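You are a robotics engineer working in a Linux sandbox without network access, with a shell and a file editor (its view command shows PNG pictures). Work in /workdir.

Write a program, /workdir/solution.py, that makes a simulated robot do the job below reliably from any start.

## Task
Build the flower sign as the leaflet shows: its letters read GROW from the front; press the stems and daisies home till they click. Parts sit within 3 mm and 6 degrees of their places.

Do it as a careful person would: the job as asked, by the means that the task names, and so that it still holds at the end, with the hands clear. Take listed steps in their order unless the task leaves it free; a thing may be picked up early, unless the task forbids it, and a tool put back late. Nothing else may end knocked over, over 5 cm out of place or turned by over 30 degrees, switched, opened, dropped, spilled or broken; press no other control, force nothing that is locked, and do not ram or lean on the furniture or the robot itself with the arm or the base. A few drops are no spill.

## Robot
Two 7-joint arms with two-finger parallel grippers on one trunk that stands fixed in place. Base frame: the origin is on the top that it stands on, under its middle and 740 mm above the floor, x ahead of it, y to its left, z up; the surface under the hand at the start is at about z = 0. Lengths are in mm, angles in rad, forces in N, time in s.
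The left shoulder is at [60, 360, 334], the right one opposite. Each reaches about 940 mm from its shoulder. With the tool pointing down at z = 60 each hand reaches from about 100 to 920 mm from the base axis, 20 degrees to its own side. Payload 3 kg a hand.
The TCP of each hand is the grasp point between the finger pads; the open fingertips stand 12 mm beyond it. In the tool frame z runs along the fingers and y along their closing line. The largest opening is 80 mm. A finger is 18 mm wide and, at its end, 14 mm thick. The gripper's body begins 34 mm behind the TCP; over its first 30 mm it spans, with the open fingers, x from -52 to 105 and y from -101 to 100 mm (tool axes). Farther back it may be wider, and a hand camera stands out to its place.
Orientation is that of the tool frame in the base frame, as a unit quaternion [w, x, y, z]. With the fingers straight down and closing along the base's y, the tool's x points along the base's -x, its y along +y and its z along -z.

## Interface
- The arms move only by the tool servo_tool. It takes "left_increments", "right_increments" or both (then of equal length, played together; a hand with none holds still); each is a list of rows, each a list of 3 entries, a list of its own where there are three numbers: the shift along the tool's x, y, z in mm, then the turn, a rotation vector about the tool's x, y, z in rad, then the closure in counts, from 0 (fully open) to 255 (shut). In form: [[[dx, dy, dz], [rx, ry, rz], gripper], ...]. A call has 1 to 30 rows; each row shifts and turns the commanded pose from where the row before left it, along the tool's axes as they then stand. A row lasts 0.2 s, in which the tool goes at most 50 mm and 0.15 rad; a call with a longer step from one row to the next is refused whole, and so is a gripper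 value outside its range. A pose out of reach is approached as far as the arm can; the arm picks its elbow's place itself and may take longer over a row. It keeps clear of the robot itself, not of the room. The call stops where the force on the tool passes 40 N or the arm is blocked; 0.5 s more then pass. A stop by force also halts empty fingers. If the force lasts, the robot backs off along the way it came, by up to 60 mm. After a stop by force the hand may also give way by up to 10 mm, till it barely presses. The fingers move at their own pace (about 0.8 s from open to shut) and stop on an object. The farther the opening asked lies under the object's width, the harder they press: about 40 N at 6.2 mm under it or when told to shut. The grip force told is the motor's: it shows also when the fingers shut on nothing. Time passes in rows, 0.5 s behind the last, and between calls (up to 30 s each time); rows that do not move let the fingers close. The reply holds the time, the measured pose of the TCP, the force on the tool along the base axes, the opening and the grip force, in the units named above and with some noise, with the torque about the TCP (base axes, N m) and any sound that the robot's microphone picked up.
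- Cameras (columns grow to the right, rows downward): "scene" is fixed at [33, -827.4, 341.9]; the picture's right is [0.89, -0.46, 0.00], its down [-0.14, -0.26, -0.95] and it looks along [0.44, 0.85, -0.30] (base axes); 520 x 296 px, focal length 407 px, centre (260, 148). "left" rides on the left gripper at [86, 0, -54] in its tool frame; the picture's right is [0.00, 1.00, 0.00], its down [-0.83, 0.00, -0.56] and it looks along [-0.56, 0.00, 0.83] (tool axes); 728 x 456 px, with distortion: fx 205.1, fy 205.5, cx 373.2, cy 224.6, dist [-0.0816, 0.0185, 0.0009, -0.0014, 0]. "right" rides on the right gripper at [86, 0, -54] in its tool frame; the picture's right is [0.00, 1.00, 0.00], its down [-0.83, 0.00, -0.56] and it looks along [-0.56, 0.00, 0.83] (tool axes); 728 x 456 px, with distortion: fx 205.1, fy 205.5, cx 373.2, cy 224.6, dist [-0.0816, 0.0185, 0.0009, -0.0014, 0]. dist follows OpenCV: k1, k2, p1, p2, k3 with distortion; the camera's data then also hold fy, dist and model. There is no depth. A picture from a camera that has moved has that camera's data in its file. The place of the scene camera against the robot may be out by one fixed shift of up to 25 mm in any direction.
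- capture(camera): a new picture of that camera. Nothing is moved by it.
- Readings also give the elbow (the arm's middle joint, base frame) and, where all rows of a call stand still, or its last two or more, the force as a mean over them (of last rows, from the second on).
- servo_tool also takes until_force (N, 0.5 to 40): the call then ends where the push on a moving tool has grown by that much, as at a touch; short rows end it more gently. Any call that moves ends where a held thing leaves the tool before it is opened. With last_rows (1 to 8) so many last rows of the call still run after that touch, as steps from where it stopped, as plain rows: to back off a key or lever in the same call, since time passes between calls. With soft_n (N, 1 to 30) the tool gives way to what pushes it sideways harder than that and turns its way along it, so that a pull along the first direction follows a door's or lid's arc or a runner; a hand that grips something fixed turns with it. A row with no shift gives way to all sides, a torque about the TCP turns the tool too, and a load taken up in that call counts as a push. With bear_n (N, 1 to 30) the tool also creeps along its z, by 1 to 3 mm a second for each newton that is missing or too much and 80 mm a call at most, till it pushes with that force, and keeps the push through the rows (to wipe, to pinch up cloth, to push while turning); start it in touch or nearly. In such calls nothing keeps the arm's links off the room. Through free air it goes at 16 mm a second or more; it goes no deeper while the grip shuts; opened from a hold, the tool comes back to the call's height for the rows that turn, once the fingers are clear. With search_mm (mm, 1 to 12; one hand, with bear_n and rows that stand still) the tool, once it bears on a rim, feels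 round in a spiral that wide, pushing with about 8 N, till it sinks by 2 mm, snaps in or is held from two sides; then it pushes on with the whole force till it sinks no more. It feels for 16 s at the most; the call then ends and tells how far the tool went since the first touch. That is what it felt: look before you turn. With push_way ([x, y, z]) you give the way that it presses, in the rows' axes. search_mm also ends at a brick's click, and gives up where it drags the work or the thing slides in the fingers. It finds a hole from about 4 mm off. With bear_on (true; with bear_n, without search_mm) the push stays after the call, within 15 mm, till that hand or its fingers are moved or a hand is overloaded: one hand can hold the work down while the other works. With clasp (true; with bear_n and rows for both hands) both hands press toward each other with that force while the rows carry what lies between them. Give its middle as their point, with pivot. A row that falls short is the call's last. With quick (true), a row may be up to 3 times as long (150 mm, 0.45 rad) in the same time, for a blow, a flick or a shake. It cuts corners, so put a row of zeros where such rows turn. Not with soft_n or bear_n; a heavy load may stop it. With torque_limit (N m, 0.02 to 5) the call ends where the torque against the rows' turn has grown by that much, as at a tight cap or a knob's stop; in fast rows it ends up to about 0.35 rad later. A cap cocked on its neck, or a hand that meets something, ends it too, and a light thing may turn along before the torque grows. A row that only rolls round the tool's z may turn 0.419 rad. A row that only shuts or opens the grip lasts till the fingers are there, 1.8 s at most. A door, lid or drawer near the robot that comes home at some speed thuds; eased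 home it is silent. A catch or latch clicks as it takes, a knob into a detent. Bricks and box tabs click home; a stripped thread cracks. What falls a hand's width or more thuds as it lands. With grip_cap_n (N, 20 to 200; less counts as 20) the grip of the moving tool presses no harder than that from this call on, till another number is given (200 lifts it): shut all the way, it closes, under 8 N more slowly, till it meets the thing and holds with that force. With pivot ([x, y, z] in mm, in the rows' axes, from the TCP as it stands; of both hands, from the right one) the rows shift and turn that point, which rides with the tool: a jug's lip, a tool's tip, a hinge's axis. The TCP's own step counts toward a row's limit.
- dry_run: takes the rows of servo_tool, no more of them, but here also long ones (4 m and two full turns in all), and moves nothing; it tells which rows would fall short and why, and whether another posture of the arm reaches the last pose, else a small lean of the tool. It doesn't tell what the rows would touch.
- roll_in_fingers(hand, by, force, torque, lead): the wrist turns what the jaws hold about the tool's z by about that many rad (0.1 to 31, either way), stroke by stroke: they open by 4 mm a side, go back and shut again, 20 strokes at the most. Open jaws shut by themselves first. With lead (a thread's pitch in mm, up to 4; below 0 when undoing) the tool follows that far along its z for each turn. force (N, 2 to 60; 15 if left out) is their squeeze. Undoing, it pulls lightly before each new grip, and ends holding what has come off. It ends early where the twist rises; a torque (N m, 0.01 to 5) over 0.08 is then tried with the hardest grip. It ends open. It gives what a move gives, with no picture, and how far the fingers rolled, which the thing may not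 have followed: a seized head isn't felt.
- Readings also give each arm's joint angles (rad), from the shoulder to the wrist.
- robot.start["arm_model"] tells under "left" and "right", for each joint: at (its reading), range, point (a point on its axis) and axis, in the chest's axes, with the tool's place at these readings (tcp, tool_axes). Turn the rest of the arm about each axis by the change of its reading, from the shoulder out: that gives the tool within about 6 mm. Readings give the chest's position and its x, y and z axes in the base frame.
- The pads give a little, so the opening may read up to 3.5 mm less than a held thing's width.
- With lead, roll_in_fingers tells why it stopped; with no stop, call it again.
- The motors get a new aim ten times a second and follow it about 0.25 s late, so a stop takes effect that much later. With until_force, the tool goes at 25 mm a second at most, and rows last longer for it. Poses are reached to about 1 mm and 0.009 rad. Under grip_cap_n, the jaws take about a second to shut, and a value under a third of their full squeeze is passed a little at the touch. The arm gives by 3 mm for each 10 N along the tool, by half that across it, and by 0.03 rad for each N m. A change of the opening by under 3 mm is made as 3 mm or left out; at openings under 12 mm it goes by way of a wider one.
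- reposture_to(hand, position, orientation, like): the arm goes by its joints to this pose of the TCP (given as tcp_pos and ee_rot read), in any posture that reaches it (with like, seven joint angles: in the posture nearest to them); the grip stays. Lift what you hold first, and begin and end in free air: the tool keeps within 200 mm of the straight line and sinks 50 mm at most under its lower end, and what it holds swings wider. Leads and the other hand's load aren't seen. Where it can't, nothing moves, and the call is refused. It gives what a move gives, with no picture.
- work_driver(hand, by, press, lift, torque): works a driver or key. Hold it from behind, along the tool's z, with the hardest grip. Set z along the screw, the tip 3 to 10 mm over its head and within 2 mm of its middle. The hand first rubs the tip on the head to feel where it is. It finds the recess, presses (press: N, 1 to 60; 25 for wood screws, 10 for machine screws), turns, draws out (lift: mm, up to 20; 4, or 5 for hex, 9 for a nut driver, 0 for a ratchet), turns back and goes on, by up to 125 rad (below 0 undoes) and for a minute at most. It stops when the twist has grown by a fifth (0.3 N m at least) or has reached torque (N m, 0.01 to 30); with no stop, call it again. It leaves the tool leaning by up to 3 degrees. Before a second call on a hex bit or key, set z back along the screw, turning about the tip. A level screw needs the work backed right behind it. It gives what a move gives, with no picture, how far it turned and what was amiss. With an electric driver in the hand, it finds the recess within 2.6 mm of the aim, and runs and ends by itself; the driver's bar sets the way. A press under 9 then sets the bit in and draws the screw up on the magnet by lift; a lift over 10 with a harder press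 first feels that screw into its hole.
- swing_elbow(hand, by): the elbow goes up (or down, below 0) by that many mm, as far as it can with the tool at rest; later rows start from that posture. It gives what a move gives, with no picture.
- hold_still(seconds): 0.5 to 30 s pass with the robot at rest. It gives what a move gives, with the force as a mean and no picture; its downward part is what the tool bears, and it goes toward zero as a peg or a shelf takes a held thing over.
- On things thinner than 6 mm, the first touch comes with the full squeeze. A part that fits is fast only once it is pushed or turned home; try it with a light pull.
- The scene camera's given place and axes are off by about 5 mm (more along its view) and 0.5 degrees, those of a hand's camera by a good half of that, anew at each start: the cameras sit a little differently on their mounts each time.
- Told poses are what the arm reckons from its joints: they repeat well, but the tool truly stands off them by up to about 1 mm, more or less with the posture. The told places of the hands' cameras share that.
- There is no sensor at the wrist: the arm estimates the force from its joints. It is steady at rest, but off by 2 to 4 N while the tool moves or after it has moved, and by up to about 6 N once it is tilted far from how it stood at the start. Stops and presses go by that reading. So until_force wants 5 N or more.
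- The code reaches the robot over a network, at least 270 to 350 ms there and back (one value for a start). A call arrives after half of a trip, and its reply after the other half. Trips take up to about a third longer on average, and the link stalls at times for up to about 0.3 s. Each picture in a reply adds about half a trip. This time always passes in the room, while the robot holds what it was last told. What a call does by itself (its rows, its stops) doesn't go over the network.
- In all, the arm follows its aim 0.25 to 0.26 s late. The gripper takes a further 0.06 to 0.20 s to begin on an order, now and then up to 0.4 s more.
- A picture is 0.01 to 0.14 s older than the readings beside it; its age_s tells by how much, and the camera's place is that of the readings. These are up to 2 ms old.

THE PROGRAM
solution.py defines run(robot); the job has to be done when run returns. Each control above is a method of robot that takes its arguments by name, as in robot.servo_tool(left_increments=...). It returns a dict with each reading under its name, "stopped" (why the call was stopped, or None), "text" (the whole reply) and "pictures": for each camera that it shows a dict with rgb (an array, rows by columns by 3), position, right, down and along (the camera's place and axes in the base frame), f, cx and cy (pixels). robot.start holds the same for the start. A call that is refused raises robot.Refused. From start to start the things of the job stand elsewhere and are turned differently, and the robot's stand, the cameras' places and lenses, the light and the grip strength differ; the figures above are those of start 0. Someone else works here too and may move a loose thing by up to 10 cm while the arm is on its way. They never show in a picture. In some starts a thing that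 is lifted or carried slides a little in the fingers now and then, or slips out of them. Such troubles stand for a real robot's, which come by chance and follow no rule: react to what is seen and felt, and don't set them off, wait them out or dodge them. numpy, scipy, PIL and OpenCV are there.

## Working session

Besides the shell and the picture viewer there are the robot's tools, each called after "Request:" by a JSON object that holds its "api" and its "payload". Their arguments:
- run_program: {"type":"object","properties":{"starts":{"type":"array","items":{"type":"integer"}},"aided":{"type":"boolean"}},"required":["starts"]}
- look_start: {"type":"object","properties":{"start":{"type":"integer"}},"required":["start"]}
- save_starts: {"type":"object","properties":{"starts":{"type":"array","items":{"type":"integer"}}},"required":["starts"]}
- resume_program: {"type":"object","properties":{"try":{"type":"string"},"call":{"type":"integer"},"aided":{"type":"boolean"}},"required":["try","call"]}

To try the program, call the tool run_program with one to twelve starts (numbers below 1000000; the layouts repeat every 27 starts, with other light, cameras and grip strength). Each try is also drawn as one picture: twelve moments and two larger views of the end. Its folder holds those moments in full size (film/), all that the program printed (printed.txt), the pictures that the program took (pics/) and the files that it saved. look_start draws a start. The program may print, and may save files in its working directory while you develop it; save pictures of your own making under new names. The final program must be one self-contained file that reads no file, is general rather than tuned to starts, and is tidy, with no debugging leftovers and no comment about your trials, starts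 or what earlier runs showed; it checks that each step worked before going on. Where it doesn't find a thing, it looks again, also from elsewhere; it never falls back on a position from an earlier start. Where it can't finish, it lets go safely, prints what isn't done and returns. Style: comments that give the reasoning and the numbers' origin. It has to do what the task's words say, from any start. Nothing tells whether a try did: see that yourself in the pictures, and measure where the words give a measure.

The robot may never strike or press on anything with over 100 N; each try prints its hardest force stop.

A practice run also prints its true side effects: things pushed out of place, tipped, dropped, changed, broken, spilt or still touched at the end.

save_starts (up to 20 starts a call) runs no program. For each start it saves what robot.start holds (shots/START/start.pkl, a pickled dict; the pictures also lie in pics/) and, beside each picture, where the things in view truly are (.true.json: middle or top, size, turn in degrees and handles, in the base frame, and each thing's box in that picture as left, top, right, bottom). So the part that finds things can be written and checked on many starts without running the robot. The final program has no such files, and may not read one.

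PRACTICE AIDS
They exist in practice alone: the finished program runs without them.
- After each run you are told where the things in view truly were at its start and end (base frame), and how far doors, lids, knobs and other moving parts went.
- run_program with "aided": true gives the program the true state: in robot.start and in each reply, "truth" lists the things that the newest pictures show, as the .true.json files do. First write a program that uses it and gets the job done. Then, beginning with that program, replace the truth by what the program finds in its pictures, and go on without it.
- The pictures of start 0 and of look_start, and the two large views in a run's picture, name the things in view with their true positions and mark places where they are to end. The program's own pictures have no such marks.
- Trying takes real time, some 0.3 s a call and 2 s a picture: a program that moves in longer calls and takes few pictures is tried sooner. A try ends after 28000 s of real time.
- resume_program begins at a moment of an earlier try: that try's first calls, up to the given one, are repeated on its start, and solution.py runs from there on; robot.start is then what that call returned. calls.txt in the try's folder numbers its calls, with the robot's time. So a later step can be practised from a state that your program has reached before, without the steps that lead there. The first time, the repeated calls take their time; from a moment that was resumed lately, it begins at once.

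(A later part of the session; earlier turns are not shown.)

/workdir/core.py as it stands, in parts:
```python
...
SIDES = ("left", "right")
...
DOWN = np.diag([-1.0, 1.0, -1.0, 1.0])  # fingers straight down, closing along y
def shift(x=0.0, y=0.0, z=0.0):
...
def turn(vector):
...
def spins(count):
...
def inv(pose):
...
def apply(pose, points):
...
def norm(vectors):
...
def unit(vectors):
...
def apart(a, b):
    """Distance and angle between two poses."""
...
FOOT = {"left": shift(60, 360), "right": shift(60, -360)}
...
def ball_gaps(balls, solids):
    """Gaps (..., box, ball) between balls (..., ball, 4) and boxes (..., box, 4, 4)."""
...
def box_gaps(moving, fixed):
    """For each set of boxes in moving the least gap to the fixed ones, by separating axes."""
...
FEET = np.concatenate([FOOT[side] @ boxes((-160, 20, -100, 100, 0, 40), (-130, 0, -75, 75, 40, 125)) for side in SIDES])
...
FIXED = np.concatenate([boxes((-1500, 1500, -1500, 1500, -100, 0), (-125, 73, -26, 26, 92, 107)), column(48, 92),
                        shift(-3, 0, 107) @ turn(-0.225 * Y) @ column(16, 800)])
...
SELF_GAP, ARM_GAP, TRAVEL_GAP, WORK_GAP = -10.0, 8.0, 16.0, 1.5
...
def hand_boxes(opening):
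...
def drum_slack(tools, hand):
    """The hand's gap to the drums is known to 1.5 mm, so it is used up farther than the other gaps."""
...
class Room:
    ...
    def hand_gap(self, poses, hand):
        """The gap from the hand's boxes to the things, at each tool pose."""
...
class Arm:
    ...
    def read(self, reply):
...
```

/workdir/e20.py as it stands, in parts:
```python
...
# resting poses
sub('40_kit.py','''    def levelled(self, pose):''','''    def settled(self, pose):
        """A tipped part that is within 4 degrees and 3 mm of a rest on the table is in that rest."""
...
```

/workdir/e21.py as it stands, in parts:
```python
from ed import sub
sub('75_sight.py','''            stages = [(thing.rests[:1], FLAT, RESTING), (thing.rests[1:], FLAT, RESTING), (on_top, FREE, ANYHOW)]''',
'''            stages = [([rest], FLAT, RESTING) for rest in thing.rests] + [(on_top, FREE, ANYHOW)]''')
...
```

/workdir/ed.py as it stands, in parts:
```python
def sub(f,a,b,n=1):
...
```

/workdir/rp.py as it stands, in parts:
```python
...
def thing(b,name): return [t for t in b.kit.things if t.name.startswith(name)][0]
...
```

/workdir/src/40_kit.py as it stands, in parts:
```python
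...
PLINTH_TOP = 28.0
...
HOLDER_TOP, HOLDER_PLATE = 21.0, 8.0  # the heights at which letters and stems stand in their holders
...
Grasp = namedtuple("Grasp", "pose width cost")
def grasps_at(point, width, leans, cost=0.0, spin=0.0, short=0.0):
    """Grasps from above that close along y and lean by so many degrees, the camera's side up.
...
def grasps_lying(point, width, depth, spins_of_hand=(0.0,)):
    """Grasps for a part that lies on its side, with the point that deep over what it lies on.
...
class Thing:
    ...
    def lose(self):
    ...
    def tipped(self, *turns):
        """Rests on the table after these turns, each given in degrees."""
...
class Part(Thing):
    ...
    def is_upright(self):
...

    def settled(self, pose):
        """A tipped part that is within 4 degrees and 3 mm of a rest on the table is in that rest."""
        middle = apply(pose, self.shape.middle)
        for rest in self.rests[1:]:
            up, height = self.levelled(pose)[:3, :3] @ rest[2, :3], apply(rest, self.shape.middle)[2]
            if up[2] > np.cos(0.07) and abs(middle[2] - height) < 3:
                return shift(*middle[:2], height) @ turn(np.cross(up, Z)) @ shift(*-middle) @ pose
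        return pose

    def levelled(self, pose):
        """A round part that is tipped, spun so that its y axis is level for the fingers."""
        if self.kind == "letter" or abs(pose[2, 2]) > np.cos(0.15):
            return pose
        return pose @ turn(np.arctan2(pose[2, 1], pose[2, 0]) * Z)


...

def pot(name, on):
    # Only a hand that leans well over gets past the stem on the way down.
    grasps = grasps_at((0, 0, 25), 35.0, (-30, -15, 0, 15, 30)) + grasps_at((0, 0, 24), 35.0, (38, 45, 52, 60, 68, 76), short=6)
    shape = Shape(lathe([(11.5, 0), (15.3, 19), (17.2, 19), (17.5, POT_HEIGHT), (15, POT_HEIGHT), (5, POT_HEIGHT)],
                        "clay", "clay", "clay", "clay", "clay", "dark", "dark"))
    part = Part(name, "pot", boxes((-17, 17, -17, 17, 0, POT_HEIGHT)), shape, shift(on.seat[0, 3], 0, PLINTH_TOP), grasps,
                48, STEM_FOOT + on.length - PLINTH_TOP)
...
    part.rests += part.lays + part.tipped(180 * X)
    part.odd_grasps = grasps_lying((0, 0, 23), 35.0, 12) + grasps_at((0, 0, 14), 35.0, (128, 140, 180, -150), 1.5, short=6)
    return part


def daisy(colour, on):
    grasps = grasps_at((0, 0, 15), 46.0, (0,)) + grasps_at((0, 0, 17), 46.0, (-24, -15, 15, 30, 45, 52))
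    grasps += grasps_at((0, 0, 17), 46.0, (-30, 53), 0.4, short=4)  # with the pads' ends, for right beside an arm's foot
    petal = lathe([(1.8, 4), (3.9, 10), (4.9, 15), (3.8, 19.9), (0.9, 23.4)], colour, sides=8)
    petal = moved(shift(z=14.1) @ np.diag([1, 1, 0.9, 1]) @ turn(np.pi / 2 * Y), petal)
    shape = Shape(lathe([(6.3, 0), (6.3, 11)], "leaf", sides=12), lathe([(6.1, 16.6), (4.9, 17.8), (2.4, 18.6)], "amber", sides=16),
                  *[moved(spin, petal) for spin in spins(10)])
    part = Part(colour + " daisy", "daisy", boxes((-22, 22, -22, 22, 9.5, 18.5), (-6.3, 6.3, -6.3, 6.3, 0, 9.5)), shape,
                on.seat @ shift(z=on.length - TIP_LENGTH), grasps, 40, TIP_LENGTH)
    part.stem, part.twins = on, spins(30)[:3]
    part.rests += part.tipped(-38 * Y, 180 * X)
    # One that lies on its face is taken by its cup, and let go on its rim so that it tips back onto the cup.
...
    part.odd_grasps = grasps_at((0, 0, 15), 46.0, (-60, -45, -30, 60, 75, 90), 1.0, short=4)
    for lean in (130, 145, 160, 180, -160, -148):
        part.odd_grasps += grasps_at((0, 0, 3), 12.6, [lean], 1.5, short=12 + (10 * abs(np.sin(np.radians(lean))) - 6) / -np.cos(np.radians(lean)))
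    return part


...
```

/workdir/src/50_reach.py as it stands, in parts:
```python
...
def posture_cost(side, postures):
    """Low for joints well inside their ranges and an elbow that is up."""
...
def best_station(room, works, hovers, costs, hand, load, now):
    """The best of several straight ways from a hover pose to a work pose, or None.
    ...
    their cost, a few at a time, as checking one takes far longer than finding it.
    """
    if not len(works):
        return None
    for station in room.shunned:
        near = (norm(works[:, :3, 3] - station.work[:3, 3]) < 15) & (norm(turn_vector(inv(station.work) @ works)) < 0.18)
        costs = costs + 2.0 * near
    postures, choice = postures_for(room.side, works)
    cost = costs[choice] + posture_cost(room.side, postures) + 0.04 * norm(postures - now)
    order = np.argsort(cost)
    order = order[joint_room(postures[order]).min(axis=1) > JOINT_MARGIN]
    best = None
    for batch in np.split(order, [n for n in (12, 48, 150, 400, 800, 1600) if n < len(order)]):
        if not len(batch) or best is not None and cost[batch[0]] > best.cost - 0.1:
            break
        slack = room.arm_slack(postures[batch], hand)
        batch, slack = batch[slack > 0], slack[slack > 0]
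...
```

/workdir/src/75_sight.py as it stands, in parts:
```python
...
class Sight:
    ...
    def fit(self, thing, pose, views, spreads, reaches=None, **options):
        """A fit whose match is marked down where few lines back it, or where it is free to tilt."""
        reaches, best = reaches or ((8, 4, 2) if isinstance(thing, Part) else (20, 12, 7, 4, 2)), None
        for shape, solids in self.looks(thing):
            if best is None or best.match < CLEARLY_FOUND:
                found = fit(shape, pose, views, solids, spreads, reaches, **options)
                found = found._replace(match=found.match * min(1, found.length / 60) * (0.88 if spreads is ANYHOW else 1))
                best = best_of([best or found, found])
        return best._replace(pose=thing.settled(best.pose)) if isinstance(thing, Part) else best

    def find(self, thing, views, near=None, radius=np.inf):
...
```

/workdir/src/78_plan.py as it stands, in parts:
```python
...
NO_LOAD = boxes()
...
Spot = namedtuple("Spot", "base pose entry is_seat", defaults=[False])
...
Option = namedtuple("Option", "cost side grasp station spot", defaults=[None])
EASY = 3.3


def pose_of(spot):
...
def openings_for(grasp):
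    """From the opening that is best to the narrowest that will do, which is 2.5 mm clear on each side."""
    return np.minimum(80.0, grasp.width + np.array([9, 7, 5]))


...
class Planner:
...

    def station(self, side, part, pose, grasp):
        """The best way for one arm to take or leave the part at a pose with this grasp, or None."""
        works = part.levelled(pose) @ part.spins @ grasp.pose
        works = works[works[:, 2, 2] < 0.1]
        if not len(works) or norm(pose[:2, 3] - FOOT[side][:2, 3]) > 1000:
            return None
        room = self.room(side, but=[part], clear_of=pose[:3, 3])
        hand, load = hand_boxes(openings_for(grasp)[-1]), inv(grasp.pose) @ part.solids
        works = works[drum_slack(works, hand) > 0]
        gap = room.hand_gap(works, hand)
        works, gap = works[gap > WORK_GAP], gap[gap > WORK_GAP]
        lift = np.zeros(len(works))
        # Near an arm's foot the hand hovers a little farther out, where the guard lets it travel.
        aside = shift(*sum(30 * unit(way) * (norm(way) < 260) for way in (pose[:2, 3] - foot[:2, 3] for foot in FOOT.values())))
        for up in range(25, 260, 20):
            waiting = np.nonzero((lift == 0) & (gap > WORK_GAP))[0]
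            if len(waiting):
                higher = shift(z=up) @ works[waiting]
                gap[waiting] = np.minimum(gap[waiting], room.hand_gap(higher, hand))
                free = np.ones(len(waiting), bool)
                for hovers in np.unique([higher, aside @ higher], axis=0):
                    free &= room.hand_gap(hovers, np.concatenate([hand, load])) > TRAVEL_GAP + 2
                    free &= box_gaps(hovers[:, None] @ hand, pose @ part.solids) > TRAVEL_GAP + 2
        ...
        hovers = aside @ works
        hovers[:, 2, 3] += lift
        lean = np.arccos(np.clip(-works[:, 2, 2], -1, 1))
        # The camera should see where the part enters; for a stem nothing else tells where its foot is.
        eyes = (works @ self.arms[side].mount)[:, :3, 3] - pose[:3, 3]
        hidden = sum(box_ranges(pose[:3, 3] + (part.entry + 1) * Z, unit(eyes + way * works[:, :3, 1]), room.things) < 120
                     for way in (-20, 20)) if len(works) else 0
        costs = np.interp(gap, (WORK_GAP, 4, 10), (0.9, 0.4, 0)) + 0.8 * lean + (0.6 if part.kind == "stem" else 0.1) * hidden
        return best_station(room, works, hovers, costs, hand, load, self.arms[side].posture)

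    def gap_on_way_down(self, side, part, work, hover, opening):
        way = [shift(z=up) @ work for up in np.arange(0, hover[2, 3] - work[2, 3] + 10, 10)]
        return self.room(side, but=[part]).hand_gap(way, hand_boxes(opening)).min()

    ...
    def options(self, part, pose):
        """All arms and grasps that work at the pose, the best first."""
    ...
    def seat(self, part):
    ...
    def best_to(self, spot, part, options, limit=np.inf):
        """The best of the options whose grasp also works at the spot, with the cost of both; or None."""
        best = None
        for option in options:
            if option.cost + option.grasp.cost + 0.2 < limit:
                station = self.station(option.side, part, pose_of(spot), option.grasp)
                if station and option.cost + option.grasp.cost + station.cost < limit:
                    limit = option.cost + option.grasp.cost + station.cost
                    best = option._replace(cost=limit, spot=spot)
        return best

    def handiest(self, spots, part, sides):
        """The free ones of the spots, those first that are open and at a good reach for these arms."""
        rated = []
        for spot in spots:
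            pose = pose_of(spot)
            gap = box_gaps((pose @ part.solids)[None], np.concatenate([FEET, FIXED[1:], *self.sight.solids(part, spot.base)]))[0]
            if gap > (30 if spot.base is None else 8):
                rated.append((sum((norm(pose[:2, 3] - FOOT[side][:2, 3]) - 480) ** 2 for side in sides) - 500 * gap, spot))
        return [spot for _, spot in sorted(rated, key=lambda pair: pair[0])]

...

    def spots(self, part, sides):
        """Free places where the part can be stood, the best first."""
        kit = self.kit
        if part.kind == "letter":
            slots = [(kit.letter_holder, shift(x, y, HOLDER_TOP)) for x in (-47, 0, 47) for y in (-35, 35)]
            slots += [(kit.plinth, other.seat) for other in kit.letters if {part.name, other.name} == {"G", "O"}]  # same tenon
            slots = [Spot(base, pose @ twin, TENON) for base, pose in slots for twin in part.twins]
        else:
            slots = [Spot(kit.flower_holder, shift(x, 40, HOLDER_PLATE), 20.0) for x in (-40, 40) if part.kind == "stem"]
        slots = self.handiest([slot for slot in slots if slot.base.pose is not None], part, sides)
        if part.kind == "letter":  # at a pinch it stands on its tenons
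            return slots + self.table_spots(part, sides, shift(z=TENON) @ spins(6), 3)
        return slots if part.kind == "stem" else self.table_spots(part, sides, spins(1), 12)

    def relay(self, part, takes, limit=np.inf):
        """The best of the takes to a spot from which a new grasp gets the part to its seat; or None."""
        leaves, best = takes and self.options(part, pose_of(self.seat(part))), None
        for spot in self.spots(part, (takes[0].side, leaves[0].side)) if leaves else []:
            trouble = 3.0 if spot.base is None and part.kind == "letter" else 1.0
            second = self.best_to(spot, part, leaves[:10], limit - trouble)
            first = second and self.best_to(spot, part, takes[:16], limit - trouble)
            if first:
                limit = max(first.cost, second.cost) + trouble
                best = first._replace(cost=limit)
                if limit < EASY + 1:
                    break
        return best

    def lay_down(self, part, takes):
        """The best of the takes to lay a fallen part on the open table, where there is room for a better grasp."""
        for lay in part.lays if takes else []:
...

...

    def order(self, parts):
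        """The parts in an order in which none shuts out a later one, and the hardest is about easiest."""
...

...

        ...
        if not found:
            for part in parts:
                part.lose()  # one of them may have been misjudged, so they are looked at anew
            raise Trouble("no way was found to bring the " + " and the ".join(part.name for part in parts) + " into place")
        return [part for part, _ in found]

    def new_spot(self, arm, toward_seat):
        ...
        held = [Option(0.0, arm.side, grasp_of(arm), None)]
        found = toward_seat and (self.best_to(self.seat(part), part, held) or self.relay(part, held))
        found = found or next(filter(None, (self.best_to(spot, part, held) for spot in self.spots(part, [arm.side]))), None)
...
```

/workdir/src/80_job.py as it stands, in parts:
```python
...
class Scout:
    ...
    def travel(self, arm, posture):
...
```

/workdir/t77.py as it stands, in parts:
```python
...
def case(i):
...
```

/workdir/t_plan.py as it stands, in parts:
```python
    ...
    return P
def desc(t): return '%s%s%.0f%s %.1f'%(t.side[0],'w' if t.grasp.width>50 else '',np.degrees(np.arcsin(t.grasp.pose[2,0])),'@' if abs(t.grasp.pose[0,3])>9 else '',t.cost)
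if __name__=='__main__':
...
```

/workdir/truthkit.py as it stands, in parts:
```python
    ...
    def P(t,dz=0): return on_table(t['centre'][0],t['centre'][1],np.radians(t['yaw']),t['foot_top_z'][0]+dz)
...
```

```bash
cd /workdir; cat > e22.py <<'E'
from ed import sub
import re
# --- kit
s=open('src/40_kit.py').read()
a=s.index('    def settled(self, pose):'); b=s.index('    def levelled(self, pose):')
s=s[:a]+'''    def rested(self, pose):
        """A tipped part's pose once it has sunk into the nearest of its rests on the table."""
        level, middle = self.levelled(pose), apply(pose, self.shape.middle)
        rest = max(self.rests[1:], key=lambda rest: level[2, :3] @ rest[2, :3])
        up = level[:3, :3] @ rest[2, :3]
        righting = turn(unit(np.cross(up, Z)) * np.arccos(min(up[2], 1)))
        return shift(*middle[:2], apply(rest, self.shape.middle)[2]) @ righting @ shift(*-middle) @ pose

'''+s[b:]
open('src/40_kit.py','w').write(s)
sub('75_sight.py','''        return best._replace(pose=thing.settled(best.pose)) if isinstance(thing, Part) else best
''','''        if isinstance(thing, Part):  # one that nearly lies on the table does so exactly
            distance, angle = apart(best.pose, thing.rested(best.pose))
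            best = best._replace(pose=thing.rested(best.pose)) if distance < 4 and angle < 0.07 else best
        return best
''')
sub('40_kit.py','''    part.stem, part.lays = on, part.tipped(-78 * Y)
    part.rests += part.lays + part.tipped(180 * X)
    part.odd_grasps = grasps_lying((0, 0, 23), 35.0, 12) + grasps_at((0, 0, 14), 35.0, (128, 140, 180, -150), 1.5, short=6)''',
'''    part.stem = on
    part.rests += part.tipped(-78 * Y, 180 * X)
    part.lays = loose_lays(part, 78, 105)
    part.odd_grasps = grasps_lying((0, 0, 23), 35.0, 12) + grasps_at((0, 0, 21), 35.0, (135, 155, 180, -160, -148), 1.5, short=13)''')
sub('40_kit.py','''    part.lays = [shift(z=up) @ lay for up in (0, 12, 24) for lay in part.tipped(-38 * Y, -55 * Y, -70 * Y)]''',
'''    part.lays = loose_lays(part, 38, 60, 78)''')
sub('40_kit.py','''def pot(name, on):''','''def loose_lays(part, *tilts):
    """A hand that lies far over keeps a round part off the table, so it may be let go from a little higher."""
    return [shift(z=up) @ lay for up in (0, 15, 30) for lay in part.tipped(*[-tilt * Y for tilt in tilts])]


def pot(name, on):''')
# --- planner
s=open('src/78_plan.py').read()
a=s.index('    def station(self, side'); b=s.index('    def gap_on_way_down')
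s=s[:a]+'''    def station(self, side, part, pose, grasp, came_from=None):
        """The best way for one arm to take or leave the part at a pose with this grasp, or None."""
        works = part.levelled(pose) @ part.spins @ grasp.pose
        hand, load = hand_boxes(openings_for(grasp)[-1]), inv(grasp.pose) @ part.solids
        return self.approach(side, part, pose, works[works[:, 2, 2] < 0.1], hand, load, came_from)

    def approach(self, side, part, pose, works, hand, load, came_from=None):
        """The best station from which the hand goes straight down to one of these tool poses at a part."""
        if not len(works) or norm(pose[:2, 3] - FOOT[side][:2, 3]) > 1000:
            return None
        room = self.room(side, but=[part], clear_of=pose[:3, 3])
        works = works[drum_slack(works, hand) > 0]
        gap = room.hand_gap(works, hand)
        works, gap = works[gap > WORK_GAP], gap[gap > WORK_GAP]
        lift = np.zeros(len(works))
        # Near an arm's foot or the mast the hand hovers a little farther off, where it is free to travel.
        ways = pose[:2, 3] - [FOOT["left"][:2, 3], FOOT["right"][:2, 3], (0, 0)]
        aside = shift(*30 * (norm(ways) < [260, 260, 160]) @ unit(ways))
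'''+s[s.index('        for up in range(25, 260, 20):'):]
s=s.replace('''        return best_station(room, works, hovers, costs, hand, load, self.arms[side].posture)

    def gap_on''','''        return best_station(room, works, hovers, costs, hand, load, self.arms[side].posture if came_from is None else came_from)

    def gap_on''')
s=s.replace('''station = self.station(option.side, part, pose_of(spot), option.grasp)
''','''station = self.station(option.side, part, pose_of(spot), option.grasp, option.station and option.station.posture)
''')
a=s.index('    def handiest'); b=s.index('    def spots(')
s=s[:a]+'''    def openness(self, part, points):
        """How far it is from each point to what would be in the way of a hand there, up to 160 mm."""
        solids = np.concatenate([FEET, FIXED[1:], *self.sight.solids(part)])
        return np.minimum(ball_gaps(np.array([(x, y, 70, 0) for x, y, _ in points]), solids).min(axis=0), 160)

    def handiest(self, spots, part, sides):
        """The free ones of the spots, those first that are open and at a good reach for these arms."""
        rated = []
        for spot, openness in zip(spots, self.openness(part, [pose_of(spot)[:3, 3] for spot in spots]) if spots else []):
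            pose = pose_of(spot)
            gap = box_gaps((pose @ part.solids)[None], np.concatenate([FEET, FIXED[1:], *self.sight.solids(part, spot.base)]))[0]
            if gap > (30 if spot.base is None else 8):
                reach = np.mean([(norm(pose[:2, 3] - FOOT[side][:2, 3]) - 460) ** 2 for side in sides])
                rated.append((reach - 500 * openness, spot))
        return [spot for _, spot in sorted(rated, key=lambda pair: pair[0])]

    def table_spots(self, part, sides, poses, count):
        """The poses at so many places on the bare table that lie well apart."""
        chosen = []
        for spot in self.handiest([Spot(None, shift(*point), 0.0) for point in self.bare_table], part, sides):
            if len(chosen) < count and all(apart(spot.pose, other)[0] > 110 for other in chosen):
                chosen.append(spot.pose)
        return [Spot(None, place @ shift(*-apply(pose, part.shape.middle)[:2]) @ pose, 0.0) for place in chosen for pose in poses]

'''+s[b:]
s=s.replace("self.best_to(spot, part, takes[:16], limit - trouble)","self.best_to(spot, part, takes, limit - trouble)")
a=s.index('    def lay_down'); b=s.index('    def order(')
s=s[:a]+'''    def onward(self, part, takes):
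        """The best of the takes to the part's seat, or to a spot where it is taken anew; or None."""
        direct = self.best_to(self.seat(part), part, takes)
        if direct and direct.cost < EASY + 1:
            return direct
        return self.relay(part, takes, direct.cost if direct else np.inf) or direct

    def lay_down(self, part, takes):
        """The best of the takes to lay a fallen part on the open table, in a way that it gets on from; or None."""
        places = {side: self.table_spots(part, [side], spins(1), 2) for side in SIDES if any(take.side == side for take in takes)}
        pose, tries = part.pose, 0
        for lay, place, spin in itertools.product(part.lays, sum(places.values(), []), spins(6)):
            spot = place._replace(pose=place.pose @ spin @ shift(*-apply(lay, part.shape.middle)[:2]) @ lay)
            found = tries < 12 and self.best_to(spot, part, takes)
            if found:
                part.pose, tries = part.rested(spot.pose), tries + 1
                gets_on = self.onward(part, self.options(part, part.pose))
                part.pose = pose
                if gets_on:
                    return found._replace(cost=found.cost + 5)
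        return None

    def push(self, part):
        """A push with shut fingers that brings a part out into the open, for where no grasp fits; or None."""
        solids, middle = part.pose @ part.solids, part.middle() * [1, 1, 0]
        others = np.concatenate([FEET, FIXED[1:], *self.sight.solids(part)])
        skin = apply(part.pose, part.shape.probes) - middle
        ways = np.concatenate([spins(24)[:, :3, 0] * length for length in (50, 90, 130)])
        gains = self.openness(part, middle + ways) - self.openness(part, [middle]) - 0.15 * norm(ways)
        hand, best = hand_boxes(0), None
        for gain, way in sorted(zip(gains, ways), key=lambda pair: -pair[0]):
            track = np.array([shift(*share * way) for share in np.linspace(0, 1, 9)])
            gaps = box_gaps(track[:, None] @ solids, others)
            if best or gaps.min() < min(gaps[0], 6) - 1 or norm(self.bare_table - middle - way).min(initial=np.inf) > 45:
                continue
            # The fingertips start 19 mm behind the part, just over the table or over what the part lies on.
            start = middle + unit(way) * (np.min(skin @ unit(way)) - 19)
            tips = [shift(*start + up * Z) for up in (2.5, HOLDER_TOP + 2.5, PLINTH_TOP + 2.5) if up < part.middle()[2] + 1]
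            works = np.concatenate([tip @ spins(24) @ shift(z=corner) @ turn(lean * Y) @ DOWN for tip in tips
                                    for lean, corner in ((0, 12.2), (0.45, 15.2), (-0.3, 14.5))])
            works = works[box_gaps(works[:, None] @ hand, solids) > 1]
            for side in SIDES:
                room = self.room(side, but=[part], clear_of=middle)
                free = works
                for step in track[::2]:
                    free = free[(room.hand_gap(step @ free, hand) > WORK_GAP) & (drum_slack(step @ free, hand) > 3)]
                station = self.approach(side, part, part.pose, free, hand, NO_LOAD)
                if station and (best is None or station.cost + 12 < best.cost):
                    best = Option(station.cost + 12, side, SHUT, station, Spot(None, shift(*way) @ part.pose, 0.0))
        return best

    def take(self, part):
        """The best way to move a part toward its seat, or None."""
        takes = self.options(part, part.pose)
        found = self.onward(part, takes)
        if found or not self.options(part, pose_of(self.seat(part))):
            return found
        if part.is_upright():
            return self.push(part) if part.stem else None
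        return self.lay_down(part, takes) or self.push(part)

'''+s[b:]
s=s.replace('''EASY = 3.3
''','''EASY = 3.3
SHUT = Grasp(None, -9.0, 0.0)  # stands for the grasp in a push
''').replace("np.minimum(80.0, grasp.width + np.array([9, 7, 5]))","np.clip(grasp.width + np.array([9, 7, 5]), 0, 80)")
s=s.replace("found = toward_seat and (self.best_to(self.seat(part), part, held) or self.relay(part, held))","found = toward_seat and (self.best_to(self.seat(part), part, held) or self.relay(part, held))")
s=s.replace('''            for part in parts:
                part.lose()  # one of them may have been misjudged, so they are looked at anew
''','''            for part in [part for part in parts if not part.is_upright()] or parts:
                part.lose()  # it may have been misjudged, so it is looked at anew
''')
open('src/78_plan.py','w').write(s)
sub('50_reach.py','''    cost = costs[choice] + posture_cost(room.side, postures) + 0.04 * norm(postures - now)''',
'''    # A big change of posture takes the hand high and wide, where a part that slips would fall far.
    change = norm(postures - now)
    cost = costs[choice] + posture_cost(room.side, postures) + 0.04 * change + 0.02 * change ** 2 * (len(load) > 0)''')
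E
python3 e22.py
python3 - <<'E'
s=open('/workdir/t_plan.py').read()
import re
s=re.sub(r"    P.bare_table=.*\n","""    G=np.array([(x,y,0) for x in range(0,641,40) for y in range(-680,641,40)],float); S=np.concatenate([FEET,FIXED[1:],*kit.solids()])
    P.bare_table=G[ball_gaps(np.pad(G,((0,0),(0,1))),S).min(axis=0)>65]
""",s)
s=s.replace("def desc(t): return '","def desc(t): return 'push %.1f'%t.cost if t.grasp is SHUT else '")
open('/workdir/t_plan.py','w').write(s)
E
(timeout 280 python3 t77.py letter 0 24 > o1.txt; timeout 280 python3 t77.py pot 0 20 >> o1.txt) & (timeout 280 python3 t77.py stem 0 20 > o2.txt;  timeout 280 python3 t77.py daisy 0 20 >> o2.txt); wait; cat o1.txt o2.txt
```

```text
0 L22 O rest 1 [ 54. 140.] gap 36 lw-70 11.2 >lay | lw70 5.4 >l | r24 1.5 9s
1 L14 W rest 2 [469. 397.] gap 5 lw-45 4.7 3s
2 L26 G rest 1 [332. 402.] gap 5 lw90 10.5 >lay | lw70 8.1 >t | r0 0.6 9s
3 L13 W rest 2 [224. 142.] gap 9 rw-45 6.6 >l | l0 1.0 4s
4 L12 W rest 2 [270. 722.] gap 20 lw-45 5.8 >l | l-35 1.4 3s
5 L18 R rest 1 [158. 516.] gap 24 lw-45 8.6 >t | r15@ 5.3 3s
6 L12 R rest 1 [170. 469.] gap 33 push 13.5 >lay | **NONE** 2s
7 L21 G rest 4 [ 540. -249.] gap 23 push 12.1 >lay | r55 2.5 2s
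8 L8 W rest 4 [287.  -0.] gap 28 r75@ 3.9 >l | l0 0.9 2s
9 L6 O rest 2 [301. 682.] gap 16 lw70 5.7 >l | l24 1.6 3s
10 L7 R rest 3 [119. 457.] gap 30 **NONE** 1s
11 L3 O rest 2 [144. 392.] gap 16 **NONE** 0s
12 L24 R rest 2 [523. -34.] gap 27 rw-55 6.3 >l | r0 0.4 4s
13 L18 O rest 4 [344. 519.] gap 15 l75@ 6.7 >t | r0 0.5 2s
14 L16 O rest 2 [305. 367.] gap 6 push 13.4 >lay | push 14.1 >lay | lw-45 5.7 >l | l12 1.4 6s
15 L19 O rest 4 [183.  54.] gap 18 **NONE** 1s
16 L4 W rest 1 [412. 754.] gap 22 lw-45 5.1 1s
17 L0 R rest 2 [303.  61.] gap 7 lw90 12.9 >l | r0 0.9 4s
18 L8 W rest 4 [112. 167.] gap 16 push 12.2 >lay | r90@ 4.9 >l | l0@ 1.2 4s
19 L10 G rest 1 [368. 197.] gap 14 rw-45 5.1 3s
20 L23 W rest 1 [283. 191.] gap 26 rw70 4.7 4s
21 L22 R rest 1 [194. -47.] gap 6 lw70 8.0 >t | l0 0.6 5s
22 L26 R rest 1 [289. 445.] gap 28 lw-55 6.5 >l | l24 1.3 3s
23 L14 O rest 1 [219. 238.] gap 5 lw-90 11.5 >lay | lw-45 6.0 >l | r0 0.5 10s
good 20
0 L22 pot for the sh rest 1 [ 159. -603.] gap 40 r68 2.9 1s
1 L14 pot for the sh rest 2 [ 187. -432.] gap 40 r25 15.8 >lay | r76 4.9 5s
2 L26 pot for the lo rest 1 [  0. -97.] gap 24 **NONE** 1s
3 L13 pot for the sh rest 1 [ 129. -244.] gap 29 l45 6.8 4s
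4 L12 pot for the sh rest 2 [171. 186.] gap 35 r25 11.1 >lay | r76 3.2 5s
5 L18 pot for the lo rest 1 [ 196. -104.] gap 40 l68 1.9 1s
6 L12 pot for the lo rest 2 [ 190. -232.] gap 29 l25 10.7 >lay | l76 3.1 4s
7 L21 pot for the lo rest 1 [512. 283.] gap 40 l76 1.6 1s
8 L8 pot for the sh rest 1 [  94. -586.] gap 40 r60 4.1 >t | r45 1.9 2s
9 L6 pot for the sh rest 1 [185. -65.] gap 12 l76 2.0 1s
10 L7 pot for the lo rest 1 [  64. -176.] gap 40 l-90 10.1 >lay | l68 1.8 4s
11 L3 pot for the sh rest 1 [ 178. -149.] gap 40 l68 2.0 2s
12 L24 pot for the lo rest 2 [127. 365.] gap 23 **NONE** 1s
13 L18 pot for the sh rest 1 [208.  45.] gap 2 push 13.1 >lay | r76 1.8 1s
14 L16 pot for the sh rest 2 [ 449. -360.] gap 40 l25 10.6 >lay | l76 5.0 13s
15 L19 pot for the sh rest 1 [ 311. -119.] gap 2 push 13.2 >lay | r76 1.9 1s
16 L4 pot for the sh rest 2 [146. 480.] gap 18 l-32 17.5 >lay | l76 2.3 3s
17 L0 pot for the lo rest 1 [ 431. -226.] gap 11 l68 2.8 0s
18 L8 pot for the sh rest 1 [ 129. -538.] gap 40 r52 4.2 1s
19 L10 pot for the lo rest 1 [331. -38.] gap 40 l68 1.7 1s
good 18
0 L22 short stem rest 1 [ 426. -436.] gap 13 r90@ 5.8 1s
1 L14 short stem rest 1 [ 126. -145.] gap 40 l70@ 5.9 2s
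2 L26 long stem rest 1 [ 345. -300.] gap 20 l70@ 5.0 2s
3 L13 short stem rest 1 [ 417. -229.] gap 18 r-45@ 4.7 2s
4 L12 short stem rest 1 [133. -57.] gap 0 l70@ 4.8 1s
5 L18 long stem rest 1 [404. 310.] gap 1 **NONE** 1s
6 L12 long stem rest 1 [409. 251.] gap 15 push 13.5 >lay | l90@ 9.6 >lay | l70@ 4.9 8s
7 L21 long stem rest 1 [218. 305.] gap 0 **NONE** 1s
8 L8 short stem rest 1 [ 210. -301.] gap 40 l-90@ 11.0 >lay | l70@ 5.1 4s
9 L6 short stem rest 1 [148. 438.] gap 20 **NONE** 1s
10 L7 long stem rest 1 [  74. -181.] gap 2 l-90@ 10.6 >lay | l70@ 4.6 4s
11 L3 short stem rest 1 [376. -58.] gap 1 **NONE** 1s
12 L24 long stem rest 1 [ 32. 186.] gap 18 push 20.0 >lay | **NONE** 1s
13 L18 short stem rest 1 [510. -37.] gap 25 r70@ 5.0 2s
14 L16 short stem rest 1 [ 161. -118.] gap 30 l70@ 4.9 1s
15 L19 short stem rest 1 [ 463. -260.] gap 10 r70@ 4.8 2s
16 L4 short stem rest 1 [141. 475.] gap 12 **NONE** 1s
17 L0 long stem rest 1 [126. 133.] gap 18 **NONE** 1s
18 L8 short stem rest 1 [ 471. -576.] gap 40 r70@ 5.2 1s
19 L10 long stem rest 1 [368. 201.] gap 40 l70@ 10.3 >lay | l70@ 4.6 5s
good 13
0 L22 purple daisy rest 2 [ 409. -512.] gap 36 r20 11.2 >lay | r30 1.4 8s
1 L14 purple daisy rest 2 [140.   7.] gap 40 l20 10.7 >lay | l45 1.6 6s
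2 L26 white daisy rest 1 [194.  29.] gap 7 r45 1.7 0s
3 L13 purple daisy rest 1 [ 446. -162.] gap 34 r45 1.6 0s
4 L12 purple daisy rest 2 [173.  77.] gap 18 r20 10.9 >lay | l30 1.4 6s
5 L18 white daisy rest 2 [344. 153.] gap 0 r20 10.7 >lay | l45 1.6 9s
6 L12 white daisy rest 1 [188. 160.] gap 12 **NONE** 1s
7 L21 white daisy rest 1 [492. 436.] gap 40 l30 1.2 0s
8 L8 purple daisy rest 2 [ 171. -769.] gap 40 r20 11.2 >lay | r45 1.4 7s
9 L6 purple daisy rest 1 [ 171. -137.] gap 20 l45 1.9 1s
10 L7 white daisy rest 2 [ -31. -196.] gap 33 l20 11.3 >lay | l45 1.4 6s
11 L3 purple daisy rest 2 [461. -61.] gap 40 l20 11.2 >lay | l30 1.4 8s
12 L24 white daisy rest 2 [519. -75.] gap 40 l20 10.8 >lay | l30 1.4 8s
13 L18 purple daisy rest 1 [486.  55.] gap 36 r-24 1.5 1s
14 L16 purple daisy rest 1 [ 107. -217.] gap 27 l-60 6.0 6s
15 L19 purple daisy rest 2 [ 505. -162.] gap 40 l20 10.9 >lay | l30 1.4 9s
16 L4 purple daisy rest 2 [127. 470.] gap 19 **NONE** 1s
17 L0 white daisy rest 1 [ 231. -362.] gap 10 r30 2.3 0s
18 L8 purple daisy rest 1 [ 185. -670.] gap 18 r30 1.8 0s
19 L10 white daisy rest 1 [ 329. -145.] gap 40 r-24 1.7 0s
good 18
```

```bash
cd /workdir; cat > t80.py <<'E'
import sys; A=sys.argv[1:]; sys.argv=[0,'stem','0','1']
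import t77; from t77 import *
ims=[]
for a in A:
    t77.kind,i=a.split(':'); s,P,part,k,gap=case(int(i)); im=np.full((450,450,3),255,np.uint8); c=part.middle()
    px=lambda p:(int(225-(p[1]-c[1])*.75),int(225-(p[0]-c[0])*.75))
    for b in P.bare_table: cv2.circle(im,px(b),2,(200,200,0),-1)
    C=np.array(list(itertools.product((-1,1),(-1,1),(-1,1),[1]))).T
    for sol,col in [(np.concatenate([FEET,FIXED[1:6],*P.sight.solids(part)]),None),(part.pose@part.solids,(0,0,255))]:
        for b in sol:
            q=(b@C).T; h=cv2.convexHull(np.array([px(p) for p in q])); cv2.polylines(im,[h],True,col or ((0,0,0) if q[:,2].max()>50 else (0,160,0)),1)
    for f in FOOT.values(): cv2.circle(im,px(f[:3,3]),int(96.5*.75),(255,0,0),1)
    cv2.putText(im,a,(5,15),0,.5,(0,0,0)); cv2.rectangle(im,(0,0),(449,449),(0,0,0)); ims.append(im)
ims+=[ims[0]*0]*(-len(ims)%4); cv2.imwrite('v/a.png',np.vstack([np.hstack(ims[i:i+4]) for i in range(0,len(ims),4)]))
E
timeout 100 python3 t80.py stem:5 stem:7 stem:9 stem:11 stem:12 stem:17 letter:6 letter:10 letter:11 letter:15 pot:2 daisy:6
```

```text
(no output)
```

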